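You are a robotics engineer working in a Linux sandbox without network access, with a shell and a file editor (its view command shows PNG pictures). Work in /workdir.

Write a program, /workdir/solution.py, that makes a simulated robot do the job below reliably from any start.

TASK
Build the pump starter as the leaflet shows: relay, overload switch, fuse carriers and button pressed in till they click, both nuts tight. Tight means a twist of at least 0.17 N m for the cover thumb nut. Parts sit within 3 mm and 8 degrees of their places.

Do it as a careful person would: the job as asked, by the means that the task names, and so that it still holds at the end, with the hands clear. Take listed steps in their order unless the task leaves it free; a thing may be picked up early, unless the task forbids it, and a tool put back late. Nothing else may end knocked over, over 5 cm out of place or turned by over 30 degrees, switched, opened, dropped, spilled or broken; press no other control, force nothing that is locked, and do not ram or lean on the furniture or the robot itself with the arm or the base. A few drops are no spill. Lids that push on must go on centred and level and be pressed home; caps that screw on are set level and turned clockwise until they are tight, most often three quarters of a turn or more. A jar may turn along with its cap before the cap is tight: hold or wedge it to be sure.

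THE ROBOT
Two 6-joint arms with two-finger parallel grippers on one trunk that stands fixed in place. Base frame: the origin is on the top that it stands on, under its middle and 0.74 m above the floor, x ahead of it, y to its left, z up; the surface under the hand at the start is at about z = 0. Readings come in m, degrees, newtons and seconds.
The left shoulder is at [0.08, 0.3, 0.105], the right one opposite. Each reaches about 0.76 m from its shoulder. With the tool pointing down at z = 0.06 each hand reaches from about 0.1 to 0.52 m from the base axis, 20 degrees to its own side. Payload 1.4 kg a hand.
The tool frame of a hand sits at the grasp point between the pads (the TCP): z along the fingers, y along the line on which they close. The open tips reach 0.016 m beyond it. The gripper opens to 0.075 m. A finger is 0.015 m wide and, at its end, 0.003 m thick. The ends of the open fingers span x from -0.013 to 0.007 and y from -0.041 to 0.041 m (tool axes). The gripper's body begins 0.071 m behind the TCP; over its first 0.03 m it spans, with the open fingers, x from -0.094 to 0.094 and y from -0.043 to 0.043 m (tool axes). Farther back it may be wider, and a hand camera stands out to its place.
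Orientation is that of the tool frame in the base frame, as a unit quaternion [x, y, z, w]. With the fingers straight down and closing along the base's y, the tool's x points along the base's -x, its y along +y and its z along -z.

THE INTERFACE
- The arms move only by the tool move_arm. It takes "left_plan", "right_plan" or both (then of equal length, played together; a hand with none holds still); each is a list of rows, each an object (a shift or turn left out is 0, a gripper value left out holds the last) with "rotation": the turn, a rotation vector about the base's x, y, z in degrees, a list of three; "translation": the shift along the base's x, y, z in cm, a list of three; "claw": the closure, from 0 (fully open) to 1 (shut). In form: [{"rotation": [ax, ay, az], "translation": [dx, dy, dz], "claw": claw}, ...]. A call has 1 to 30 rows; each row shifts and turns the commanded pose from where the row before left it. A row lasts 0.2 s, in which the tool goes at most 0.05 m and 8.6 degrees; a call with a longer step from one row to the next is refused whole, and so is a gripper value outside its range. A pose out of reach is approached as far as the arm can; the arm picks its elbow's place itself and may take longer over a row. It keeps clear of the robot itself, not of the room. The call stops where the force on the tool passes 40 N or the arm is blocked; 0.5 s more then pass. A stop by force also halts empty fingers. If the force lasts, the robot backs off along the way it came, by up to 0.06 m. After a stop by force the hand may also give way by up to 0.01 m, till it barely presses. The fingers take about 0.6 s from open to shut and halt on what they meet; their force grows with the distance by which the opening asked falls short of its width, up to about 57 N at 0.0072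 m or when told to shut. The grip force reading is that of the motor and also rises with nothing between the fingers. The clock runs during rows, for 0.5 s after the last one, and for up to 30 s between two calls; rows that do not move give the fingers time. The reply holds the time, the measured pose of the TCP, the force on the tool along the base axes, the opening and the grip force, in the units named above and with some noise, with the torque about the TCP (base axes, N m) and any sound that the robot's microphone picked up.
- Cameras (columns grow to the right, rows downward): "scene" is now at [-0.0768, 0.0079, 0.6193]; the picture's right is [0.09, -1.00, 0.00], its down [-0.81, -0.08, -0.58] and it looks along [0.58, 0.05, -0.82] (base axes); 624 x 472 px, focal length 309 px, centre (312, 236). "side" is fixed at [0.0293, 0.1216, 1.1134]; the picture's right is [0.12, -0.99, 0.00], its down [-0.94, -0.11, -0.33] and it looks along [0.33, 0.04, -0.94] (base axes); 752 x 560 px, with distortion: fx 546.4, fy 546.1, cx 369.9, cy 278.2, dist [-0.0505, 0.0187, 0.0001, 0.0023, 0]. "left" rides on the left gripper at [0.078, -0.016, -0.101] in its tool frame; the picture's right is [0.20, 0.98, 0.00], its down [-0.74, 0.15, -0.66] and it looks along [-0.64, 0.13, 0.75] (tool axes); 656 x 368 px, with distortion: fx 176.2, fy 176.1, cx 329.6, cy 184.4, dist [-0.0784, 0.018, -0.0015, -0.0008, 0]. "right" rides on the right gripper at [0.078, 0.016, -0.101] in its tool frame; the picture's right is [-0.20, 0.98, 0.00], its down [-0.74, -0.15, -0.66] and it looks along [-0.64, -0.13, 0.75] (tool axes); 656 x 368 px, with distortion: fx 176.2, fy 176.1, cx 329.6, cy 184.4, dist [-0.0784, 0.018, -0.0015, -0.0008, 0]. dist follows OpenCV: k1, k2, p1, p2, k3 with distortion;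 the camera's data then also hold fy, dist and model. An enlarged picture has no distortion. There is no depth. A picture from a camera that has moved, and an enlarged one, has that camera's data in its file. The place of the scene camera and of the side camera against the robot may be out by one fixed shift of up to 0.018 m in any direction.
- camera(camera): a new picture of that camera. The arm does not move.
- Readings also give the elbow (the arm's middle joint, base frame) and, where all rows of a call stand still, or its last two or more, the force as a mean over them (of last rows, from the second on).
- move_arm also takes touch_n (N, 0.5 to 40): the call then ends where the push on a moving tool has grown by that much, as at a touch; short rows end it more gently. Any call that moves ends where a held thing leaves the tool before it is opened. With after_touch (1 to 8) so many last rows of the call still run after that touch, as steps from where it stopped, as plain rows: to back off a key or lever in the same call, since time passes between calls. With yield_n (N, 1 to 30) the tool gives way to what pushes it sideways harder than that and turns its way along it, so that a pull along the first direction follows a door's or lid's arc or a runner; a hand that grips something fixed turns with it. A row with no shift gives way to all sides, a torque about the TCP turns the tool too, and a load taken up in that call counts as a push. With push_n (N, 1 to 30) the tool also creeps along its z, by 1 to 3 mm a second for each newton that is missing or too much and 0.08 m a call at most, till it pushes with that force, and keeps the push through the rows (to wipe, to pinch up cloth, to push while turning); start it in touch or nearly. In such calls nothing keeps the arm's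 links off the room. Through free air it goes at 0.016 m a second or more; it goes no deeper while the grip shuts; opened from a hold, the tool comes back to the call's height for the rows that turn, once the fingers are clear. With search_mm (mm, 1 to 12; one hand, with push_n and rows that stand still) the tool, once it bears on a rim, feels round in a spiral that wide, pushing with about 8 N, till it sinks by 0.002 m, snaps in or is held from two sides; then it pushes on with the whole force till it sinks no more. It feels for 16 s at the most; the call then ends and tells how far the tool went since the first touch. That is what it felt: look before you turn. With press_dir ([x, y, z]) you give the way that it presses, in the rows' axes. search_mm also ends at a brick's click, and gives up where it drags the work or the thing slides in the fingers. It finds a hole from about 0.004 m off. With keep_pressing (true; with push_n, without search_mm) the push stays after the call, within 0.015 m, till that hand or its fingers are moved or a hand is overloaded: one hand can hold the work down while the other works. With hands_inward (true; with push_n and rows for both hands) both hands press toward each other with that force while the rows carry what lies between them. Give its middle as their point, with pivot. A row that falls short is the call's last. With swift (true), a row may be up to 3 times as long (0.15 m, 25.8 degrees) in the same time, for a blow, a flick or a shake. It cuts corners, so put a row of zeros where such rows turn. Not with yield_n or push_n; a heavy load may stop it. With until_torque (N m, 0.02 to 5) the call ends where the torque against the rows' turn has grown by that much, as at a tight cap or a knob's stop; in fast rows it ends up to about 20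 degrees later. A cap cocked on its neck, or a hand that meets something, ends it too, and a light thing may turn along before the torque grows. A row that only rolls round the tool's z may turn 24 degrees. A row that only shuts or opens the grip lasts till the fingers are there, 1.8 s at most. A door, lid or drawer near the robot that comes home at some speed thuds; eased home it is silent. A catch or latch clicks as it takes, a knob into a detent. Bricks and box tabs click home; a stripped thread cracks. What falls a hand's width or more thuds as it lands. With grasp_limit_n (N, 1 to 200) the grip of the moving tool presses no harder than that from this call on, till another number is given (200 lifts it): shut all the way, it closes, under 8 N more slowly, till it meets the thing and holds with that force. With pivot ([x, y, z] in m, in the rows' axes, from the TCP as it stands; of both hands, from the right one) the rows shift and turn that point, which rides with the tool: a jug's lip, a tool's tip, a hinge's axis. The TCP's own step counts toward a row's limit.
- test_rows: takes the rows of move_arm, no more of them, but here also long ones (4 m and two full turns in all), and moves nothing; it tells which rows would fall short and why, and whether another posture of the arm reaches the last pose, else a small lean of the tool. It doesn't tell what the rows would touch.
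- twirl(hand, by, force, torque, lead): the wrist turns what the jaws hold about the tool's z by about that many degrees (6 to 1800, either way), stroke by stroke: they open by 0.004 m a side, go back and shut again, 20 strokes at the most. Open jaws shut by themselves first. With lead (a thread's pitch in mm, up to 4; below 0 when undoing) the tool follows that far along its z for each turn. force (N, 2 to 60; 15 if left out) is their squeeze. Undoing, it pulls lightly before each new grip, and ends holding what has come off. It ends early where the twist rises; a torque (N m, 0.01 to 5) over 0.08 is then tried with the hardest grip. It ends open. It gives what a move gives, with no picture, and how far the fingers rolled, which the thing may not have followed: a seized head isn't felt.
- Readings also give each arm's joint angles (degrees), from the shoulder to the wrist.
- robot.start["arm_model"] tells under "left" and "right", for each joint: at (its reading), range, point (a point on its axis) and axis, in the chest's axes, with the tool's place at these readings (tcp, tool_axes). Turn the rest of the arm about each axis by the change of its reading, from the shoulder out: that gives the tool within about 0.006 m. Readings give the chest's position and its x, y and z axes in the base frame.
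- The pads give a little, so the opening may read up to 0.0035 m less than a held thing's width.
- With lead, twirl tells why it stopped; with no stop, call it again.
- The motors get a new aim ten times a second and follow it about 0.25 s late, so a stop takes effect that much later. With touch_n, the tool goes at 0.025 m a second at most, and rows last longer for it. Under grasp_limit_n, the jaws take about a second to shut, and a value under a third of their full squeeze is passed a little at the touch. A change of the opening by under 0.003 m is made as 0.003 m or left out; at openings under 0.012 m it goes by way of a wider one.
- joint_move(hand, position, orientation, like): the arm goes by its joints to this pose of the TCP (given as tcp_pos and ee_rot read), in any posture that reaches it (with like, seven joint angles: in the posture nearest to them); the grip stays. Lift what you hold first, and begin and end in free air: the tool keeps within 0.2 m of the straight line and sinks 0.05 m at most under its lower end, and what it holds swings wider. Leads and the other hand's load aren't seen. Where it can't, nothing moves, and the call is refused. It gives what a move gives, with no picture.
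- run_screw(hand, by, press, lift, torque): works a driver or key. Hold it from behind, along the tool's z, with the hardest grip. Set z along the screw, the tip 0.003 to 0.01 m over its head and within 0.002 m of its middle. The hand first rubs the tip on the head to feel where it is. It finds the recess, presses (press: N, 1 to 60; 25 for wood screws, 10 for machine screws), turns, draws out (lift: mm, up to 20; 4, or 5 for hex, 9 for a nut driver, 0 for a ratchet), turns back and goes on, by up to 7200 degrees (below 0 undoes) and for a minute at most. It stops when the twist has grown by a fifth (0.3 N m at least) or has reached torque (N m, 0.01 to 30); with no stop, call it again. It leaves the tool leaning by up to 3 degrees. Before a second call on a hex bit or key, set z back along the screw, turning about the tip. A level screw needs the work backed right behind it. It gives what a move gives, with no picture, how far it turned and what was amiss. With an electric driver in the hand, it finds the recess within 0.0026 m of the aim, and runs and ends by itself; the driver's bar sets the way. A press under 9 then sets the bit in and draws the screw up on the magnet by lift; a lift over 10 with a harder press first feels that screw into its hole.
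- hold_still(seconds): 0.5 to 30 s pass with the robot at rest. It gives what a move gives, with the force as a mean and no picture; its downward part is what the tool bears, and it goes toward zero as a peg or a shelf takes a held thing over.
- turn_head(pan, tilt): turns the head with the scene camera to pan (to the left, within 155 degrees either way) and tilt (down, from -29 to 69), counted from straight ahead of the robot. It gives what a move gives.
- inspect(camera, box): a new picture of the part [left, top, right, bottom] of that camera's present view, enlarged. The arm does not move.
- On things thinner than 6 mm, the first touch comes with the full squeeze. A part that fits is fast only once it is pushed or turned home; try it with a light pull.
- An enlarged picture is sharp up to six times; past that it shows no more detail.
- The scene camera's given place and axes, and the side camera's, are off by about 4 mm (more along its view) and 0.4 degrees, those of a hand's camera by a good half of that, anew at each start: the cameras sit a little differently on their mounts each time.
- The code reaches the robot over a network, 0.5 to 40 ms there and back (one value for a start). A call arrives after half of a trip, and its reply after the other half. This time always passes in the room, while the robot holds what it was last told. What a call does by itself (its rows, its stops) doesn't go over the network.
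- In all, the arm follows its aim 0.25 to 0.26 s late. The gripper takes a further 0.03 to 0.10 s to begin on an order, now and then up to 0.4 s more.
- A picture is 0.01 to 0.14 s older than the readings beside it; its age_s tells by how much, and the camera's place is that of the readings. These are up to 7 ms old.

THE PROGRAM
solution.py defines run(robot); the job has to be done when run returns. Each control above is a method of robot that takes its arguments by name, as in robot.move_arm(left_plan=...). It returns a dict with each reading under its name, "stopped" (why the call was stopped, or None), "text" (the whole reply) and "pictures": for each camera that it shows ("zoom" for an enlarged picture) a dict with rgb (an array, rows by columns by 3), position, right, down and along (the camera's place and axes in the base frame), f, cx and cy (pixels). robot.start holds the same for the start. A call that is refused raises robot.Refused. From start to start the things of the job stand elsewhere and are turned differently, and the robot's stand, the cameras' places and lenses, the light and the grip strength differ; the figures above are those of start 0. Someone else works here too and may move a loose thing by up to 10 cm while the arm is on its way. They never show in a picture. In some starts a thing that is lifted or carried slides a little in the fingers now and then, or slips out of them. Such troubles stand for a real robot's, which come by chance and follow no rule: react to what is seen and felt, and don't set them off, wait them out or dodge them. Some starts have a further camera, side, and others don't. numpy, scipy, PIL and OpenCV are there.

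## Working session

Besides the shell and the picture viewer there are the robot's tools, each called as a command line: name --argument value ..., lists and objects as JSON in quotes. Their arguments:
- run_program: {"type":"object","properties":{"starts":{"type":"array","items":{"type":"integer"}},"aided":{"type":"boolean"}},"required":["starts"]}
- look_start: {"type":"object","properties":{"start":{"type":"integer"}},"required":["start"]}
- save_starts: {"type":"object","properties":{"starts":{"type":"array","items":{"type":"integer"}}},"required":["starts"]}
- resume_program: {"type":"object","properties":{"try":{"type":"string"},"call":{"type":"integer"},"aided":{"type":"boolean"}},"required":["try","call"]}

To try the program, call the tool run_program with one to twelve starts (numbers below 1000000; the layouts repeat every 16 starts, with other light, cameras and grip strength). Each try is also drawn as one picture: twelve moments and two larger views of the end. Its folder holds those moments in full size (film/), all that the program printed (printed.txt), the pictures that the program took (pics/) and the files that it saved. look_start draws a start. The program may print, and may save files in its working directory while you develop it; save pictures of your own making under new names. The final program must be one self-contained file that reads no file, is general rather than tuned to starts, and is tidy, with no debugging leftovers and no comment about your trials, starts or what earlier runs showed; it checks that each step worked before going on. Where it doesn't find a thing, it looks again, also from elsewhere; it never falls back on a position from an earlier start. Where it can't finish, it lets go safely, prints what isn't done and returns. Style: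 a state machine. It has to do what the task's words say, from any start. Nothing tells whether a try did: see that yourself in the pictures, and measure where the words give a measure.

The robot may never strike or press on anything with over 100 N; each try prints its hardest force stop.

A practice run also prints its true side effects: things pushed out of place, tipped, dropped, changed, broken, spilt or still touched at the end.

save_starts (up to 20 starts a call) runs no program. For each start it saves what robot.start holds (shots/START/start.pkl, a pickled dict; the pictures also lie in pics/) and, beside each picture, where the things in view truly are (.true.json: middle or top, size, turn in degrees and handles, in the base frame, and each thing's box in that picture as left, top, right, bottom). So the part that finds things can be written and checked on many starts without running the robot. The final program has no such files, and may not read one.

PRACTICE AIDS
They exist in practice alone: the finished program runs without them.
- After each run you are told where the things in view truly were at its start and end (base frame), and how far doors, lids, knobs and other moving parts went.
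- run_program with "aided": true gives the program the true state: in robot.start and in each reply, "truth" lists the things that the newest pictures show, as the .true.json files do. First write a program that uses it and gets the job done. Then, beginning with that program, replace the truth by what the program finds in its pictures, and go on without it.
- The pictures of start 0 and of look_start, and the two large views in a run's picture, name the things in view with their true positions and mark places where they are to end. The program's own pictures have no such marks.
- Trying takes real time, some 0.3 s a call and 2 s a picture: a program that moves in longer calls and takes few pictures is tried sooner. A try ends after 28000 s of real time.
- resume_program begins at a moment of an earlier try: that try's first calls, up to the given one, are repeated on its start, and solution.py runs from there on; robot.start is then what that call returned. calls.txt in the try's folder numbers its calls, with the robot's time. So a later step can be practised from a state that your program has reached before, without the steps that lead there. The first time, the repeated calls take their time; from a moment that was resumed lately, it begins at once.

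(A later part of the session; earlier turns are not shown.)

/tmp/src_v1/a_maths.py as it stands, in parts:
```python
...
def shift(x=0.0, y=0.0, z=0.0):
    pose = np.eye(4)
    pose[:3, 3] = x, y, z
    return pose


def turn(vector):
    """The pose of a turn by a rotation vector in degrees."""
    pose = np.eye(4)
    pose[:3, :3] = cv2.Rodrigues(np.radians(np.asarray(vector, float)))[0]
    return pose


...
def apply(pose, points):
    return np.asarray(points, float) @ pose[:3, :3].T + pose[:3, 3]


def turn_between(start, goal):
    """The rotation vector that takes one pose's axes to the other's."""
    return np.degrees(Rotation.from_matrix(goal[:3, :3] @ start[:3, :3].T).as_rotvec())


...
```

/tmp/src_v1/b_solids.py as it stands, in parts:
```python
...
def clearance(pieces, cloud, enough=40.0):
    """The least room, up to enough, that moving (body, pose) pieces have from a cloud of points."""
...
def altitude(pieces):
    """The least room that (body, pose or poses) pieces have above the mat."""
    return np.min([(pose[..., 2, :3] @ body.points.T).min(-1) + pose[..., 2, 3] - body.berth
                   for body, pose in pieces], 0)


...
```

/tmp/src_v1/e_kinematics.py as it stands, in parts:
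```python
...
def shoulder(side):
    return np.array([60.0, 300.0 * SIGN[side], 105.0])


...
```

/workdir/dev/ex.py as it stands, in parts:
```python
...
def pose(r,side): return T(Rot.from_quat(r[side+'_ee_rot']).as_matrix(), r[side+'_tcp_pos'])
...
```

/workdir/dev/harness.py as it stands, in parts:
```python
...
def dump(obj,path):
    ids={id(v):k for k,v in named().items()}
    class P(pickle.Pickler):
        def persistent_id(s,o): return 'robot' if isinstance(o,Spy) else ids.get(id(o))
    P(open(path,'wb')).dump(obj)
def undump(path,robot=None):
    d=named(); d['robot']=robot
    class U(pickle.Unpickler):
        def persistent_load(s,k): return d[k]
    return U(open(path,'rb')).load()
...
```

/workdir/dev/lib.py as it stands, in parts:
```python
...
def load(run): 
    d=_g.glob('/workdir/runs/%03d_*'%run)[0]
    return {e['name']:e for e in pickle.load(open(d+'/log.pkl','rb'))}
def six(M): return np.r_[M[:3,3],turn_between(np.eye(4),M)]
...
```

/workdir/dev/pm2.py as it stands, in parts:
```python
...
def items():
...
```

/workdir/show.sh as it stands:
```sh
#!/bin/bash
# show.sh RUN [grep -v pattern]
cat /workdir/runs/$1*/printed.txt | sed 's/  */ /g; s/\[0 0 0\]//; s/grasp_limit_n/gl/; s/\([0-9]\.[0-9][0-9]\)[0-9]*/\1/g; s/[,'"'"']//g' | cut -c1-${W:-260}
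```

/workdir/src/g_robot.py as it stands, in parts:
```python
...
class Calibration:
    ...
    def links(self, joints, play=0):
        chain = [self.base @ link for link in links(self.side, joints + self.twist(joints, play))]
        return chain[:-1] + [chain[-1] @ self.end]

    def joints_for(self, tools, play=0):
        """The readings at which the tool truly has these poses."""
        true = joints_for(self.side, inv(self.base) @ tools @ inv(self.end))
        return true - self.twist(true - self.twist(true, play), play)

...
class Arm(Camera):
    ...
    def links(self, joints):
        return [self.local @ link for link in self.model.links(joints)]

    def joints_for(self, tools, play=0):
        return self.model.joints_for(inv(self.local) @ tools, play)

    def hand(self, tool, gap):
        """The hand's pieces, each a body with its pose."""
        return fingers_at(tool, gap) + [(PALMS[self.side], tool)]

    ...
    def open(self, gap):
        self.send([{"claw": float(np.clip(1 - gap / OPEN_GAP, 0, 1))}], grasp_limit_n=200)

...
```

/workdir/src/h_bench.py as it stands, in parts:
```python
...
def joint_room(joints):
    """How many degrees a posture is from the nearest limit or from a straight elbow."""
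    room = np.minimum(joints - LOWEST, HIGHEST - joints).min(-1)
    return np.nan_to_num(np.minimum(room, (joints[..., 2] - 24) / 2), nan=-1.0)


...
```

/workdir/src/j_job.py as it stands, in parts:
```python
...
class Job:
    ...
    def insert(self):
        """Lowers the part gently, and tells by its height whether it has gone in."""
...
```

```bash
cd /workdir; cat > ctx.sh <<'E'
#!/bin/bash
# ctx.sh RUN 'text' before after [nth]
n=$(grep -n -- "$2" /workdir/runs/$1/printed.txt | sed -n "${5:-1}p" | cut -d: -f1)
W=${W:-170} /workdir/show.sh $1 | sed -n "$((n-$3)),$((n+$4))p" | sed 's/ T \[[^]]*\]//; s/stopped in//'
E
chmod +x ctx.sh; ./ctx.sh 031_start19 'missed the relay' 12 12;  ./ctx.sh 031_start20 'missed the fuse' 22 24
```

```text
[85] 280s APPROACH relay left cost 32 final False tilt 66
 #86 l n1  [0.41] {gl: 200} -> t144 [351.6 -71.1 67.4] F [-3.42 3.55 -2.13] g44.1/0 
 #87 l n27 [-208.3 314.6 9.9] -> t150 [145.8 244.2 78.4] F [2.4 -0.1 0.9] g44.1/0 
 fit 0089_1_relay 0.92 [-1.42 0.05 -0.59 -0.25 -1.38 0.22] 
[89] 291s GRIP relay 
 #90 l n2 [ -5.4 2.7 -31.7] -> t151 [143.3 244.6 73.2] F [-0.5 0.6 0.9] g44.1/0 
 #91 l n6 [ -2.7 1.1 -49.7] -> t151 [143.6 244.5 73.1] F [0.4 -0.9 1.4] g44.1/0 
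 #92 l n2 [ -2.1 1. -37.3] -> t152 [143.5 244.5 73.1] F [0.9 0.5 1.6] g44.1/0 
 #93 l n2 [ -2. 1. -37.3] -> t153 [143.5 244.5 73.1] F [1.2 0.7 0.7] g44.1/0 
 #94 l n2 [ -2. 1. -37.3] -> t154 [143.5 244.5 73.1] F [1.0 0.0 0.9] g44.1/0 
 #95 l n2 [ -2. 1. -37.3] -> t154 [143.5 244.5 73.1] F [0.2 -0.1 0.9] g44.1/0 
 #96 l n1  [1.0] {gl: 45.0} -> t156 [143.5 244.6 72.1] F [0.15 -0.47 -0.03] g0.0/18 
Setback: the fingers missed the relay
[96] 301s RECOVER relay 
 #97 l n1  [0.56] {gl: 200} -> t157 [143.5 244.5 72.1] F [-0.22 -0.02 -0.03] g33.0/0 
 #98 l n4 [ 0.1 0.5 34.1] -> t158 [143.1 244.4 103.7] F [-4.1 0.4 -3.8] g33.0/0 
[99] 305s CHOOSE relay 
[99] 310s APPROACH relay right cost 35 final False tilt 90
 #100 r n1  [0.28] {gl: 200} -> t164 [-142.1 -498.4 181.1] F [0.91 0.93 -1.32] g54.0/0 
 #101 l n20 [-284.6 256.1 77.4] -> t169 [-141.6 501.9 183.3] F [2.8 -1.5 -1.2] g33.0/0 
 #102 r n30 [628.8 109.7 -5.3] -> t176 [ 486. -390.3 177.2] F [7.0 -2.7 3.4] g54.0/0 
 #103 r n28 [-344.5 632.7 -92.9] -> t182 [141.7 242.4 87.1] F [-3.0 -6.6 -1.1] g54.0/0 
 fit 0105_2_relay 0.93 [-3.6 -3.87 -1.92 0.1 -0.02 0.56] 
[105] 349s GRIP relay 
 #106 r n3 [ 10.6 -3.8 -35. ] -> t183 [153.6 239.2 52.4] F [3.5 6.6 2.4] g54.0/0 
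 #228 r n1  [0.75] {gl: 200} -> t404 [290.8 -68.1 41.8] F [0.69 0.38 1.2] g18.4/0 
[228] 787s CHECK fuse carrier 
 #229 r n4 [-0.2 0.9 27.3] -> t405 [291.4 -66.6 63.6] F [0.4 -1.0 -1.2] g18.4/0 
 fit 0230_0_hous 0.77 [ 0.22 -0.67 -0.02 -0.03 -0.1 0.07] 1538
 fit 0231_1_fuse 0.80 [-1.51 -1.02 -0.7 -0.74 2.86 -0.49] 
The fuse carrier is in place.
[231] 791s CHOOSE fuse carrier 
[231] 799s APPROACH fuse carrier left cost 39 final False tilt 127
 #232 l n1  [0.30] {gl: 200} -> t411 [-140.3 499.8 185.2] F [0.01 0.06 0.09] g51.1/0 
 #233 r n30 [-408.6 -456.1 117.7] -> t418 [-118.5 -524.7 185.3] F [2.5 1.9 -4.1] g18.4/0 
 #234 r n2 [-24. 23.2 1.1] -> t419 [-141.6 -502.3 185.9] F [-1.5 -0.9 0.1] g18.4/0 
 #235 l n30 [ 287.1 -277.8 -114.8] -> t426 [146.2 221.9 70.9] F [2.6 -1.5 1.6] g51.1/0 
 #236 l n1 [0. 0. 0.] -> t427 [146.3 222. 71. ] F [0.52 0.02 0.87] g51.1/0 
 fit 0238_2_fuse 0.88 [-2.99 -0.12 0.01 -0.03 -0.24 -0.23] 
[238] 819s GRIP fuse carrier 
 #239 l n1 [ -2.5 -1.7 -19.1] -> t428 [144.6 220.6 52. ] F [1.5 -0.8 0.6] g51.1/0 
 #240 l n4 [ 3.2 0.2 -22.6] -> t429 [148.4 223.1 39.7] F [0.8 -1.2 7.3] g50.8/0 
 #241 l n1 [-3.2 -3.1 -8.2] -> t430 [146.7 222.2 38.8] F [1.4 1.4 12.2] g50.8/0 
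 #242 l n1 [-0.8 -1.7 -7.4] -> t431 [146. 222. 38.] F [5.4 -4.3 15.8] g50.8/0 
 #243 l n1 [-0.1 -1.4 -6.7] -> t431 [145.2 223. 37.4] F [4.5 -4.7 20.0] g50.8/0 
 #244 l n1 [ 0.7 -2. -6.3] -> t432 [144. 223.9 37.1] F [4.3 -4.5 25.1] g50.6/0 
 #245 l n1  [1.0] {gl: 45.0} -> t434 [140.2 233.3 37.7] F [2.12 -6.15 16.99] g0.0/45 
Setback: the fingers missed the fuse carrier
[245] 828s RECOVER fuse carrier 
 #246 l n1  [0.45] {gl: 200} -> t435 [147.7 234.5 38.3] F [2.04 -2.26 14.05] g40.3/0 
 #247 l n6 [ 2.3 -0.2 46.7] -> t437 [147. 213.2 47.5] F [0.5 3.3 -0.2] g40.7/0 
[248] 833s CHOOSE fuse carrier 
[248] 838s APPROACH fuse carrier left cost 39 final False tilt 90
 #249 l n1  [0.38] {gl: 200} -> t443 [147.1 213.3 47.5] F [0.38 -1.46 -0.67] g45.5/0 
 #250 l n16 [-10.6 16.3 23.3] -> t447 [137.9 227.3 71.3] F [0.5 -1.7 1.0] g45.5/0 
 fit 0252_3_fuse 0.90 [-4.89 1.44 -0.77 -2.84 -0.14 -0.3 ] 
[252] 849s GRIP fuse carrier 
 #253 l n2 [ -7.4 5. -28.1] -> t448 [131.5 231.5 51.4] F [0.8 -3.0 2.0] g45.5/0 
 #254 l n4 [ -2.4 0.1 -32.5] -> t449 [131.3 231.8 49.9] F [-0.1 -1.2 1.1] g45.5/0 
 #255 l n2 [ -1.4 -0.5 -23.1] -> t450 [131.2 231.8 49.9] F [-0.1 -1.7 1.1] g45.5/0 
 #256 l n2 [ -1.3 -0.5 -23.1] -> t451 [131.1 231.5 41.7] F [-0.2 -1.0 0.9] g45.5/0 
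 #257 l n1 [ -1.2 -0.2 -16.9] -> t451 [131. 231.6 41.7] F [0.8 -0.1 0.9] g45.5/0 
 #258 l n1 [ -1.1 -0.3 -16.9] -> t452 [131. 231.6 41.7] F [0.3 -0.6 0.7] g45.5/0 
 #259 l n1  [1.0] {gl: 45.0} -> t454 [131. 231.7 41.2] F [-0.12 0.08 0.36] g0.0/43 
Setback: the fingers missed the fuse carrier
[259] 856s RECOVER fuse carrier 
 #260 l n1  [0.53] {gl: 200} -> t455 [130.9 231.7 41.2] F [0.07 0.05 0.72] g35.0/0 
 #261 l n7 [ 1.1 0.8 56.9] -> t457 [129.3 234. 95.7] F [-1.5 -1.7 -3.0] g35.0/0 
[262] 860s CHOOSE fuse carrier 
[262] 864s APPROACH fuse carrier left cost 39 final False tilt 90
 #263 l n1  [0.38] {gl: 200} -> t462 [129.1 233.2 95.3] F [-0.27 1.75 -1.1] g46.0/0 
 #264 l n6 [ 12.8 -3.7 -25.2] -> t464 [142.1 231.3 71.7] F [-1.8 0.6 0.2] g46.0/0 
```

```bash
cd /workdir; export OMP_NUM_THREADS=1; cat > dev/t10.py <<'E'
from harness import *
def parts(arm,j,gap):
    ch=arm.links(j); hand=arm.hand(ch[-1],gap); own=STAND_CLOUD
    return 'joints %s hand-stand %s hand-upper %s wrist-stand %.0f wrist-upper %.0f alt %.0f'%(j.round(),[int(clearance([h],own,99)) for h in hand],[int(clearance([h],apply(ch[1],LIMB_CLOUDS[1]),99)) for h in hand],clearance([(LIMBS[3],ch[3])],own,99),clearance([(LIMBS[3],ch[3])],apply(ch[1],LIMB_CLOUDS[1]),99),altitude(hand))
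for run,call in (('031_start19',89),('031_start19',96),('031_start20',238),('031_start20',245),('031_start20',252),('031_start20',259),('030_start5',287)):
    job,name=undump(sorted(glob.glob('/workdir/runs/%s/st/%04d*.pkl'%(run,call)))[0]); arm=job.arm
    print(run,call,name,'now',parts(arm,arm.joints,arm.gap or 45))
    if name=='grip':
        tool=job.part.pose@job.transfer.grasp; print('      goal',parts(arm,arm.joints_for(tool),arm.gap),six(tool)[:3], 'x',tool[:3,0],'z',tool[:3,2])
E
python dev/t10.py; ls runs/031_start20/film; grep -E '^(24[0-7]) ' runs/031_start20/calls.txt | head -3
```

```text
031_start19 89 grip now joints [ -7. -15. 137.  78.  76.  36.] hand-stand [51, 10, 13] hand-upper [46, 5, 15] wrist-stand 69 wrist-upper 51 alt 61
      goal joints [ -8. -10. 147.  63.  76.  36.] hand-stand [34, 6, 6] hand-upper [44, 2, 8] wrist-stand 41 wrist-upper 37 alt 7 [138.91 240.58  23.24] x [-0.66 -0.63  0.41] z [-0.29 -0.28 -0.91]
031_start19 96 recover now joints [ -7. -15. 139.  77.  76.  36.] hand-stand [46, 7, 11] hand-upper [45, 5, 9] wrist-stand 62 wrist-upper 50 alt 55
031_start20 238 grip now joints [ 68.   8. 126.  81. 103. -18.] hand-stand [23, 53, 41] hand-upper [31, 49, 7] wrist-stand 73 wrist-upper 80 alt 48
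      goal joints [ 68.  15. 130.  71. 103. -18.] hand-stand [11, 52, 24] hand-upper [45, 63, 4] wrist-stand 71 wrist-upper 88 alt 6 [140.86 222.19  21.38] x [-0.01  0.8   0.6 ] z [-0.   0.6 -0.8]
031_start20 245 recover now joints [ 69.  16. 131.  74. 103. -16.] hand-stand [9, 43, 20] hand-upper [42, 49, 1] wrist-stand 70 wrist-upper 83 alt 6
031_start20 252 grip now joints [ 31. -28. 138.  71.  90.  32.] hand-stand [35, 22, 18] hand-upper [48, 20, 19] wrist-stand 58 wrist-upper 62 alt 55
      goal joints [ 31. -27. 149.  59.  91.  34.] hand-stand [28, 13, 9] hand-upper [45, 8, 8] wrist-stand 35 wrist-upper 40 alt 4 [131.69 233.81  18.7 ] x [-1.   -0.06 -0.  ] z [ 0.  0. -1.]
031_start20 259 recover now joints [ 31. -28. 145.  65.  91.  34.] hand-stand [29, 15, 10] hand-upper [45, 8, 16] wrist-stand 36 wrist-upper 46 alt 25
030_start5 287 grip now joints [ -1. -14. 127.  55.  85. -22.] hand-stand [99, 99, 53] hand-upper [99, 99, 28] wrist-stand 99 wrist-upper 99 alt 59
      goal joints [ -1. -11. 137.  41.  85. -22.] hand-stand [99, 99, 35] hand-upper [98, 99, 17] wrist-stand 99 wrist-upper 99 alt 3 [289.3  295.63  19.55] x [-0.92  0.32 -0.21] z [ 0.2  -0.07 -0.98]
00_0s.png
01_28s.png
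02_69s.png
03_140s.png
04_228s.png
05_322s.png
06_524s.png
07_687s.png
08_857s.png
09_1060s.png
10_1243s.png
11_1517s.png
240 428.9 s move_arm
241 429.8 s move_arm
242 430.6 s move_arm
```

```bash
cd /workdir; cat > solution.py <<'E'
import sys; sys.path.insert(0,'/workdir/dev')
from harness import *
def run(robot):
    s=robot.start; rd=shift(*np.array(s['left_tcp_pos'])*1000); rd[:3,:3]=Rotation.from_quat(s['left_ee_rot']).as_matrix()
    rng=np.random.default_rng(1); out=[]; t=time.time()
    def row(a,b): return {'translation':((b[:3,3]-a[:3,3])/10).tolist(),'rotation':turn_between(a,b).tolist()}
    while len(out)<350 and time.time()-t<500:
        az=rng.uniform(-100,60); d=np.array([np.cos(np.radians(az)),np.sin(np.radians(az)),0])
        R=turn(np.r_[rng.normal(size=2)*22,0])@rz(az+rng.uniform(-115,115))@DOWN; z=rng.uniform(15,90)
        radii=np.arange(270,69,-8.); poses=np.array([shift(*(shoulder('left')*(1,1,0)+d*r+Z*z))@R for r in radii])
        ok=joint_room(joints_for('left',poses))>3
        if not ok[:8].all(): continue
        poses=poses[:len(ok) if ok.all() else ok.argmin()]
        j0=joints_for('left',rd); j1=joints_for('left',poses[0]); via=[links('left',j0+(j1-j0)*k/3)[-1] for k in (1,2)]
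        P=[rd,*via,*poses]
        try: r=robot.test_rows(left_plan=[row(a,b) for a,b in zip(P,P[1:])]); out.append((poses,r['text'],{k:v for k,v in r.items() if k not in('text','pictures')}))
        except robot.Refused as e: out.append((poses,'REFUSED '+str(e),None))
    pickle.dump(out,open('out.pkl','wb')); print(len(out),time.time()-t); print(' '*2500)
E
```

```text
(no output)
```

run_program --starts '[3]'

```text
start 3: the program ran to its end; ended at 10 s after 350 calls; force stops 0; side effects: none; picture: runs/032_start3/film.png
truly, at the start (base frame, m): run capacitor middle [0.344, 0.104, 0.031], turned 129.0 degrees; terminal block middle [0.238, 0.162, 0.011], turned 76.0 degrees; cable grommet middle [0.236, 0.067, 0.011], turned -96.0 degrees; cable grommet middle [0.423, 0.165, 0.011], turned -131.0 degrees; starter cover middle [0.283, -0.498, 0.032], turned 158.0 degrees; start relay middle [0.139, 0.243, 0.011], turned -136.0 degrees; overload switch middle [0.472, 0.103, 0.009], turned 58.0 degrees; fuse carrier middle [0.258, -0.085, 0.007], turned 130.0 degrees; fuse carrier middle [0.248, 0.291, 0.007], turned 114.0 degrees; cover thumb nut middle [0.483, -0.223, 0.009], turned -142.0 degrees; cover thumb nut middle [0.275, -0.306, 0.009], turned 129.0 degrees; stop button middle [0.389, -0.298, 0.008], turned -119.0 degrees; leaflet middle [0.68, -0.16, 0.133], turned -93.0 degrees
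truly, at the end (base frame, m): run capacitor middle [0.344, 0.104, 0.031], turned 129.0 degrees; terminal block middle [0.238, 0.162, 0.011], turned 76.0 degrees; cable grommet middle [0.236, 0.067, 0.011], turned -96.0 degrees; cable grommet middle [0.423, 0.165, 0.011], turned -131.0 degrees; starter cover middle [0.283, -0.498, 0.032], turned 158.0 degrees; start relay middle [0.139, 0.243, 0.011], turned -136.0 degrees; overload switch middle [0.472, 0.103, 0.009], turned 58.0 degrees; fuse carrier middle [0.258, -0.085, 0.007], turned 130.0 degrees; fuse carrier middle [0.248, 0.291, 0.007], turned 114.0 degrees; cover thumb nut middle [0.483, -0.223, 0.009], turned -142.0 degrees; cover thumb nut middle [0.275, -0.306, 0.009], turned 129.0 degrees; stop button middle [0.389, -0.298, 0.008], turned -119.0 degrees; leaflet middle [0.68, -0.16, 0.133], turned -93.0 degrees
```

```bash
cd /workdir; head -c 300 runs/032*/printed.txt; python - <<'E'
import pickle,glob,re,collections
o=pickle.load(open(glob.glob('/workdir/runs/032*/out.pkl')[0],'rb'))
for p,t,k in o[:4]: print(len(p),t[:700],k and list(k),'\n')
E
```

```text
350 145.96015167236328
                                                                                                                                                                                                                                                                                     26 left hand would fall short: row 23, 24, 25, 26, 27, 28 (row 23: the arm would meet the robot's body; short by 0.011 m and 0.0 degrees; no clear posture reaches the last pose from here) ['stopped', 'left hand would fall short'] 

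26 left hand would fall short: row 18, 19, 20, 21, 22, 23, 24, 25, 26, 27, 28 (row 18: the arm would meet the robot's body; short by 0.003 m and 0.0 degrees; no clear posture reaches the last pose from here) ['stopped', 'left hand would fall short'] 

26 left hand would fall short: row 19, 20, 21, 22, 23, 24, 25, 26, 27, 28 (row 19: the arm would meet the robot's body; short by 0.003 m and 0.0 degrees; no clear posture reaches the last pose from here) ['stopped', 'left hand would fall short'] 

26 left hand would fall short: row 21, 22, 23, 24, 25, 26, 27, 28 (row 21: the arm would meet the robot's body; short by 0.005 m and 0.0 degrees; no clear posture reaches the last pose from here) ['stopped', 'left hand would fall short'] 
```

```bash
cd /workdir && ls && wc -l src/*.py && cat dev.sh build.sh sum.sh
```

```text
build.sh
ctx.sh
dev
dev.sh
ev.sh
mont.py
pics
runs
shots
show.sh
solution.py
src
start0
sum.sh
   110 src/a_maths.py
   129 src/b_solids.py
   165 src/c_models.py
   228 src/d_vision.py
   111 src/e_kinematics.py
   180 src/f_search.py
   276 src/g_robot.py
   372 src/h_bench.py
   207 src/i_plan.py
   406 src/j_job.py
  2184 total
#!/bin/bash
# dev.sh 'args of go' : writes the dev stub
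cat > /workdir/solution.py <<P
import sys; sys.path.insert(0,'/workdir/dev')
from harness import *
$2
def run(robot): go(robot${1:+,$1})
P
#!/bin/bash
cd /workdir; python - <<'P'
import glob
open('solution.py','w').write('\n\n\n'.join(open(f).read().strip('\n') for f in sorted(glob.glob('src/*.py')))+'\n')
P
python -m py_compile solution.py && wc -l solution.py
#!/bin/bash
for d in /workdir/runs/$1_*; do echo "== $(basename $d): $(grep -c 'in place' $d/printed.txt) placed; $(grep END $d/printed.txt)"; grep -v '^ ' $d/printed.txt | grep -E 'Setback|Not done|slipped|put back|again|Error|Traceback' | cut -c1-150 | uniq -c; done
```

```bash
cd /workdir && cat src/e_kinematics.py src/g_robot.py
```

```text
# --------------------------------------------------------------------------------------------
# The robot's build
# --------------------------------------------------------------------------------------------

SIGN = {"left": 1, "right": -1}
LOWEST = np.array([-148.0, -88, 2, -88, 2, -118])
HIGHEST = np.array([173.0, 118, 175, 88, 178, 118])
UPPER_ARM, FOREARM, WRIST, HAND = 264.0, (245.0, 60.0), 74.0, (44.0, 166.3)
OPEN_GAP, TIP = 75.0, 15.2
DOWN = ry(180)


def shoulder(side):
    return np.array([60.0, 300.0 * SIGN[side], 105.0])


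def hinge(axis, angles, origin=(0, 0, 0)):
    """Poses turned about a coordinate axis, one for each angle."""
    angles = np.radians(angles)
    poses = np.zeros(np.shape(angles) + (4, 4))
    a, b = (axis + 1) % 3, (axis + 2) % 3
    poses[..., axis, axis] = poses[..., 3, 3] = 1
    poses[..., a, a] = poses[..., b, b] = np.cos(angles)
    poses[..., b, a] = np.sin(angles)
    poses[..., a, b] = -np.sin(angles)
    poses[..., :3, 3] = origin
    return poses


def links(side, joints):
    """The poses of the six links and of the tool, for one or many sets of joint angles."""
    q, sign = np.moveaxis(np.asarray(joints, float), -1, 0), SIGN[side]
    steps = (hinge(2, -sign * q[0], shoulder(side)), hinge(1, q[1], (20, 0, 0)),
             hinge(1, q[2] - 90, (0, 0, UPPER_ARM)), hinge(1, q[3] - 90, (FOREARM[0], 0, FOREARM[1])),
             hinge(0, sign * (q[4] - 90), (0, 0, -WRIST)), hinge(2, sign * q[5]),
             shift(-HAND[0], 0, -HAND[1]) @ DOWN)
    return list(itertools.accumulate(steps, np.matmul))


def joints_for(side, poses):
    """The joint angles for one or many tool poses; not a number where the arm is too short."""
    sign = SIGN[side]
    wrist = poses[..., :3, 3] - HAND[0] * poses[..., :3, 0] - HAND[1] * poses[..., :3, 2] - shoulder(side)
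    yaw = np.degrees(np.arctan2(wrist[..., 1], wrist[..., 0]))
    local = hinge(2, -yaw) @ poses
    pitch = np.arctan2(-local[..., 0, 2], -local[..., 2, 2])
    lean = np.degrees(np.arcsin(np.clip(local[..., 1, 2], -1, 1)))
    rest = hinge(0, -lean) @ hinge(1, -np.degrees(pitch)) @ local @ DOWN
    roll = np.degrees(np.arctan2(rest[..., 1, 0], rest[..., 0, 0]))
    out = np.hypot(wrist[..., 0], wrist[..., 1]) + WRIST * np.sin(pitch) - 20
    up = wrist[..., 2] + WRIST * np.cos(pitch)
    length = np.hypot(*FOREARM)
    cosine = (out ** 2 + up ** 2 - UPPER_ARM ** 2 - length ** 2) / (2 * UPPER_ARM * length)
    bend = np.arccos(np.where(np.abs(cosine) < 1, cosine, np.nan))
    lift = np.degrees(np.arctan2(out, up) - np.arctan2(length * np.sin(bend), UPPER_ARM + length * np.cos(bend)))
    elbow = np.degrees(bend + np.arctan2(FOREARM[1], FOREARM[0]))
    return np.stack([-sign * yaw, lift, elbow, np.degrees(pitch) + 180 - lift - elbow,
                     90 + sign * lean, sign * roll], -1)


def gravity_torques(side, chain):
    """About how hard the arm's own weight loads each joint, in N m."""
    weights = ((1, (0, 0, 132), 11.8), (2, (120, 0, 54), 8.3), (3, (0, 0, -50), 4.5),
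               (4, (0, 0, -5), 3.4), (5, (0, 0, -65), 6.9))
    torques = np.zeros(chain[0].shape[:-2] + (6,))
    for joint, axis, sign in ((1, 1, 1), (2, 1, 1), (3, 1, 1), (4, 0, SIGN[side])):
        about = chain[joint][..., :3, axis] * sign
        for link, centre, weight in weights[joint - 1:]:
            lever = (chain[link] @ (*centre, 1) - chain[joint][..., 3]) / 1000
            torques[..., joint] += weight * (lever[..., 0] * about[..., 1] - lever[..., 1] * about[..., 0])
    return torques


def finger_body(sign):
    """One finger in the tool's frame, with its pad at y = 0."""
    def level(z, back, inner, outer, heel):
        return [(x, sign * y, z) for x, y in ((back, inner), (5.7, inner), (5.7, outer), (back, inner + heel))]

    levels = [level(TIP, -5.8, 0.1, 2.95, 1.2), level(-6.4, -23.1, 0.1, 6.4, 2),
              level(-28, -45.1, 2.2, 14.3, 3), level(-42, -63, 3.5, 21, 12),
              level(-53, -94, 4.5, 28, 23), level(-76, -94, 4.5, 28, 23)]
    return Body([Solid(a + b, (52, 52, 56) if i < 2 else None)
                 for i, (a, b) in enumerate(zip(levels, levels[1:]))])


def palm_body(side):
    """The gripper's body and its camera, in the tool's frame."""
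    y = -17 * SIGN[side]
    stalk = [(x, v + dy, z + dz) for x, v, z in ((-18, 0, -125), (85, y, -119))
             for dy in (-6, 6) for dz in (-6, 6)]
    cube = apply(shift(89, y, -114) @ rz(-11 * SIGN[side]) @ ry(-41),
                 list(itertools.product((-12, 12), repeat=3)))
    return Body([block((-94, 8), (-48, 48), (-95, -69)), block((-94, -70), (-17, 17), (-113, -95)),
                 lathe([(31, -200), (31, -95)], None, (-HAND[0], 0), 10), Solid(stalk), Solid(cube)], berth=3)


FINGERS = {sign: finger_body(sign) for sign in (-1, 1)}
PALMS = {side: palm_body(side) for side in SIGN}
LIMBS = {1: Body([block((-38, 38), (-50, 50), (-35, 300))], berth=10),
         2: Body([block((-38, 60), (-50, 50), (-38, 90)), block((60, 275), (-36, 36), (22, 92))], berth=10),
         3: Body([block((-38, 70), (-40, 40), (-108, 32))], berth=8)}
STAND = Body([lathe([(50, 0), (50, 30), (26, 45)], sides=12),
              Solid(apply(ry(-15), lathe([(26, 0), (26, 450)], sides=12).points))]
             + [solid for y in (-300, 300) for solid in (
                 block((22, 98), (y - 102, y + 102), (0, 22)), lathe([(50, 0), (50, 135)], None, (60, y), 12))])


def fingers_at(tool, gap):
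    return [(body, tool @ shift(0, sign * gap / 2, 0)) for sign, body in FINGERS.items()]


# --------------------------------------------------------------------------------------------
# Cameras and arms
# --------------------------------------------------------------------------------------------


class Setback(Exception):
    """Something didn't go as planned, and the job has to take stock again."""


class Camera:
    """A camera whose believed pose, self.pose, is kept up to date by locate()."""

    def __init__(self, robot, name):
        self.robot, self.name = robot, name
        self.lens = robot.camera(camera=name)["pictures"][name]
        self.mat = View(self.lens).mat

    def picture(self):
        view = View(self.robot.camera(camera=self.name)["pictures"][self.name])
        view.pose = self.locate(view.given)
        return view

    def pixels(self, points):
        """Where points are in the whole picture, and that picture's size."""
        local = apply(inv(self.pose), points)
        flat = local[:, :2] / np.maximum(local[:, 2:], 20)
        square = np.minimum((flat ** 2).sum(1, keepdims=True), 3)
        k1, k2 = self.lens.get("dist", (0, 0))[:2]
        pixels = flat * (1 + k1 * square + k2 * square ** 2) * self.lens["f"] + (self.lens["cx"], self.lens["cy"])
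        return pixels, np.array(np.shape(self.lens["rgb"])[1::-1])

    def close_up(self, points, margin):
        """An enlarged picture of these points and a margin round them."""
        points = np.reshape(points, (-1, 3))
        pixels, size = self.pixels(np.vstack([points + side * margin * self.pose[:3, axis]
                                              for side in (-1, 1) for axis in (0, 1)]))
        low, high = np.clip(pixels.min(0), 0, size), np.clip(pixels.max(0), 0, size)
        half = size / 2 * np.clip(((high - low) / size).max(), 1 / 6, 1)
        middle = np.clip((low + high) / 2, half, size - half)
        box = [int(round(edge)) for edge in (*(middle - half), *(middle + half))]
        view = View(self.robot.inspect(camera=self.name, box=box)["pictures"]["zoom"], self.mat)
        view.pose = self.locate(view.given)
        return view


class Head(Camera):
    """The scene camera. It is set right by the housing, which stands level on the mat."""

    def __init__(self, robot):
        super().__init__(robot, "scene")
        self.correction = np.eye(4)
        self.home, self.aim = tuple(robot.start["head pan, tilt"]), (0, 0)
        self.locate(picture_pose(self.lens))

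    def locate(self, given):
        self.given, self.pose = given, self.correction @ given
        return self.pose

    def correct(self, seen, true):
        self.correction = true @ inv(seen) @ self.correction
        self.locate(self.given)

    def face(self, pan, tilt):
        """Turns the head this far from where it looked at the start."""
        if (pan, tilt) != self.aim:
            self.robot.turn_head(pan=self.home[0] + pan, tilt=min(self.home[1] + tilt, 68))
            self.aim = pan, tilt
            self.picture()


class Calibration:
    """How an arm's true pose differs from its readings, learnt from sightings of the housing.

    The rows of the errors: the base's pose, the joints' zeros, their gains, their give under
    gravity, their play, and the tool's pose on the wrist.
    """
    USUAL = np.array([[0] * 6, [0] * 6, [0] * 6, [0, 0.1, 0.1, 0, 0.1, 0],
                      [-0.15, -0.03, -0.03, -0.06, -0.1, -0.17], [0] * 6])
    DOUBT = np.array([[12, 12, 5, 0.5, 0.5, 0.3], [1, 2, 2.5, 3, 3, 4], [0.3] * 6,
                      [0.01, 0.15, 0.25, 0.5, 0.6, 0.01], [0.05] * 6, [1.5, 1.5, 1.5, 0.3, 0.3, 0.3]])
    MIDDLE = np.array([20, 20, 90, 70, 90, 0])

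    def __init__(self, side):
        self.side, self.sightings = side, []
        self.set_errors(self.USUAL)

    @property
    def ready(self):
        return len(self.sightings) >= 3

    def set_errors(self, errors):
        self.errors = errors
        self.base, self.end = (shift(*row[:3]) @ turn(row[3:]) for row in errors[[0, 5]])

    def twist(self, joints, play):
        """How far each joint truly is from its reading."""
        _, zero, gain, give, slack, _ = self.errors
        torques = gravity_torques(self.side, links(self.side, joints))
        return zero + gain * (joints - self.MIDDLE) / 60 + give * torques + slack * play

    def links(self, joints, play=0):
        chain = [self.base @ link for link in links(self.side, joints + self.twist(joints, play))]
        return chain[:-1] + [chain[-1] @ self.end]

    def joints_for(self, tools, play=0):
        """The readings at which the tool truly has these poses."""
        true = joints_for(self.side, inv(self.base) @ tools @ inv(self.end))
        return true - self.twist(true - self.twist(true, play), play)

    def learn(self, joints, play, in_tool, true, doubts):
        """Takes in that a thing at a true pose was seen at a pose in the tool's frame."""
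        self.sightings.append((joints, play, in_tool, true, doubts))
        joints, play, in_tool, true, doubts = map(np.array, zip(*self.sightings))

        def misfit(scaled):
            self.set_errors(self.USUAL + self.DOUBT * scaled.reshape(6, 6))
            seen = self.links(joints, play)[-1] @ in_tool
            twist = np.degrees(np.cross(true[:, :3, :3], seen[:, :3, :3], axis=1).sum(2) / 2)
            return np.r_[(np.c_[seen[:, :3, 3] - true[:, :3, 3], twist] / doubts).ravel(), scaled]

        start = ((self.errors - self.USUAL) / self.DOUBT).ravel()
        misfit(least_squares(misfit, start, loss="soft_l1", f_scale=2.0, ftol=1e-4).x)


class Arm(Camera):
    """One arm with its camera. Its poses are true ones, as far as they are known.

    A joint trails its command by LAG and its link trails the joint by PLAY; drag and slack keep
    track of the side to which each does so.
    """
    LAG, PLAY = 0.15, 0.15

    def __init__(self, robot, side):
        super().__init__(robot, side)
        self.side, self.model, self.local = side, Calibration(side), np.eye(4)
        self.held, self.grip, self.grip_merit = None, None, 0.0
        self.aimed, self.clicked = None, False
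        self.drag, self.slack = np.zeros((2, 6))
        self.given_mount = self.mount = inv(self.reading_in(robot.start)) @ picture_pose(self.lens)
        self.take(robot.start)

    def reading_in(self, reply):
        reading = shift(*np.array(reply[self.side + "_tcp_pos"]) * 1000)
        reading[:3, :3] = Rotation.from_quat(reply[self.side + "_ee_rot"]).as_matrix()
        return reading

    def take(self, reply):
        """Takes in the readings of a reply."""
        self.gap = reply[self.side + "_finger_gap"] * 1000
        sounds = "".join(line for line in reply["text"].splitlines() if line.startswith("heard"))
        self.clicked |= "snap" in sounds or "click" in sounds
        self.joints = np.delete(np.array(reply[self.side + "_joint angles"], float), 2)
        self.locate(self.reading_in(reply) @ self.given_mount)

    def locate(self, given):
        self.reading = given @ inv(self.given_mount)
        finer = joints_for(self.side, self.reading)
        if np.abs(finer - self.joints).max() < 2:
            self.joints = finer
        self.slack = np.clip(self.slack, self.joints - self.PLAY, self.joints + self.PLAY)
        self.play = (self.joints - self.slack) / self.PLAY
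        self.tool = self.local @ self.model.links(self.joints, self.play)[-1]
        self.pose = self.tool @ self.mount
        return self.pose

    def correct(self, seen, true, learn):
        """Takes in that a thing seen at one pose is at the other: for here, and with learn for good."""
        in_tool = inv(self.tool) @ seen
        if learn:
            self.model.learn(self.joints, self.play, in_tool, true, (0.8, 0.8, 0.8, 0.2, 0.2, 0.2))
        self.set_local(true @ inv(self.model.links(self.joints, self.play)[-1] @ in_tool))

    def set_local(self, local):
        self.local = local
        self.locate(self.reading @ self.given_mount)

    def forget_local(self):
        self.set_local(np.eye(4))

    def links(self, joints):
        return [self.local @ link for link in self.model.links(joints)]

    def joints_for(self, tools, play=0):
        return self.model.joints_for(inv(self.local) @ tools, play)

    def hand(self, tool, gap):
        """The hand's pieces, each a body with its pose."""
        return fingers_at(tool, gap) + [(PALMS[self.side], tool)]

    def scene(self):
        chain = self.links(self.joints)
        return self.hand(self.tool, self.gap) + [(limb, chain[link]) for link, limb in LIMBS.items()]

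    def send(self, rows, **options):
        """Plays rows until they end or are stopped; gives the last reply."""
        for first in range(0, len(rows), 30):
            reply = self.robot.move_arm(**{self.side + "_plan": rows[first:first + 30]}, **options)
            self.take(reply)
            if reply["stopped"]:
                break
        return reply

    def rows(self, path, stride, swing=8.3):
        """The rows that lead from where the arm is through a list of joint readings."""
        if not np.isfinite(path).all():
            raise Setback("a pose is out of reach")
        rows, last, drag = [], self.reading, self.drag
        for before, joints in zip([self.joints, *path], path):
            self.drag = np.clip(self.drag + (joints - before) / 0.08, -1, 1)
            pose = links(self.side, joints + self.LAG * (self.drag - drag))[-1]
            step, twist = pose[:3, 3] - last[:3, 3], turn_between(last, pose)
            count = int(max(norm(step) / stride, norm(twist) / swing)) + 1
            rows += [{"translation": (step / count / 10).tolist(), "rotation": (twist / count).tolist()}] * count
            last = pose
        for joints in path[:-1]:
            self.slack = np.clip(self.slack, joints - self.PLAY, joints + self.PLAY)
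        return rows

    def line(self, *goals):
        """Joint readings along the straight ways through these poses."""
        tools = [self.tool]
        for start, goal in zip([self.tool, *goals], goals):
            count = int(max(norm(goal[:3, 3] - start[:3, 3]) / 20, norm(turn_between(start, goal)) / 7.7)) + 1
            tools += [blend(start, goal, (k + 1) / count) for k in range(count)]
        tools, self.aimed = np.array(tools[1:]), goals[-1]
        return self.joints_for(tools, np.clip((self.joints_for(tools) - self.slack) / self.PLAY, -1, 1))

    def follow(self, path, stride=20):
        """Goes through joint readings in free air."""
        stopped = self.send(self.rows(path, stride))["stopped"]
        if stopped:
            raise Setback(f"the {self.side} arm was stopped: {stopped}")

    def sweep(self, postures):
        """Goes through postures by turning the joints evenly, with a short halt at each."""
        path, last = [], self.joints
        for posture in postures:
            tools = links(self.side, np.linspace(last, posture, 11))[-1]
            length = norm(np.diff(tools[:, :3, 3], axis=0), axis=1).max() * 10
            twist = max(norm(turn_between(a, b)) for a, b in zip(tools, tools[1:])) * 10
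            path += [*np.linspace(last, posture, int(max(length / 38, twist / 8)) + 2)[1:], posture]
            last = posture
        self.follow(path, 45)

    def move(self, goal, stride=20, within=None):
        """Goes straight to a pose, and goes on correcting until it is within so many mm."""
        self.follow(self.line(goal), stride)
        for _ in range(4 if within else 0):
            if norm(goal[:3, 3] - self.tool[:3, 3]) < within and norm(turn_between(self.tool, goal)) < 0.8:
                break
            self.follow(self.line(blend(self.tool, goal, 0.75)))

    def sink(self, depth):
        """Aims the tool lower by this much, whether or not something holds it up."""
        aimed = shift(z=-depth) @ self.aimed
        self.move(shift(z=-depth) @ self.tool, 1.6)
        self.aimed = aimed

    def ease_off(self, rise):
        """Takes back what the last move fell short of its goal, and goes up."""
        self.move(shift(*(self.tool - self.aimed)[:3, 3]) @ shift(z=rise) @ self.tool, 5)

    def press(self, force):
        """Goes straight down until the push has grown by this force."""
        self.send([{"translation": [0, 0, -0.3]}] * 30, touch_n=force)
        self.aimed = self.tool

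    def settle(self):
        """Lets the arm sink until its load stands."""
        self.send([{}] * 5, push_n=2, press_dir=[0, 0, -1])

    def open(self, gap):
        self.send([{"claw": float(np.clip(1 - gap / OPEN_GAP, 0, 1))}], grasp_limit_n=200)

    def squeeze(self, force):
        self.send([{"claw": 1.0}], grasp_limit_n=force)
```

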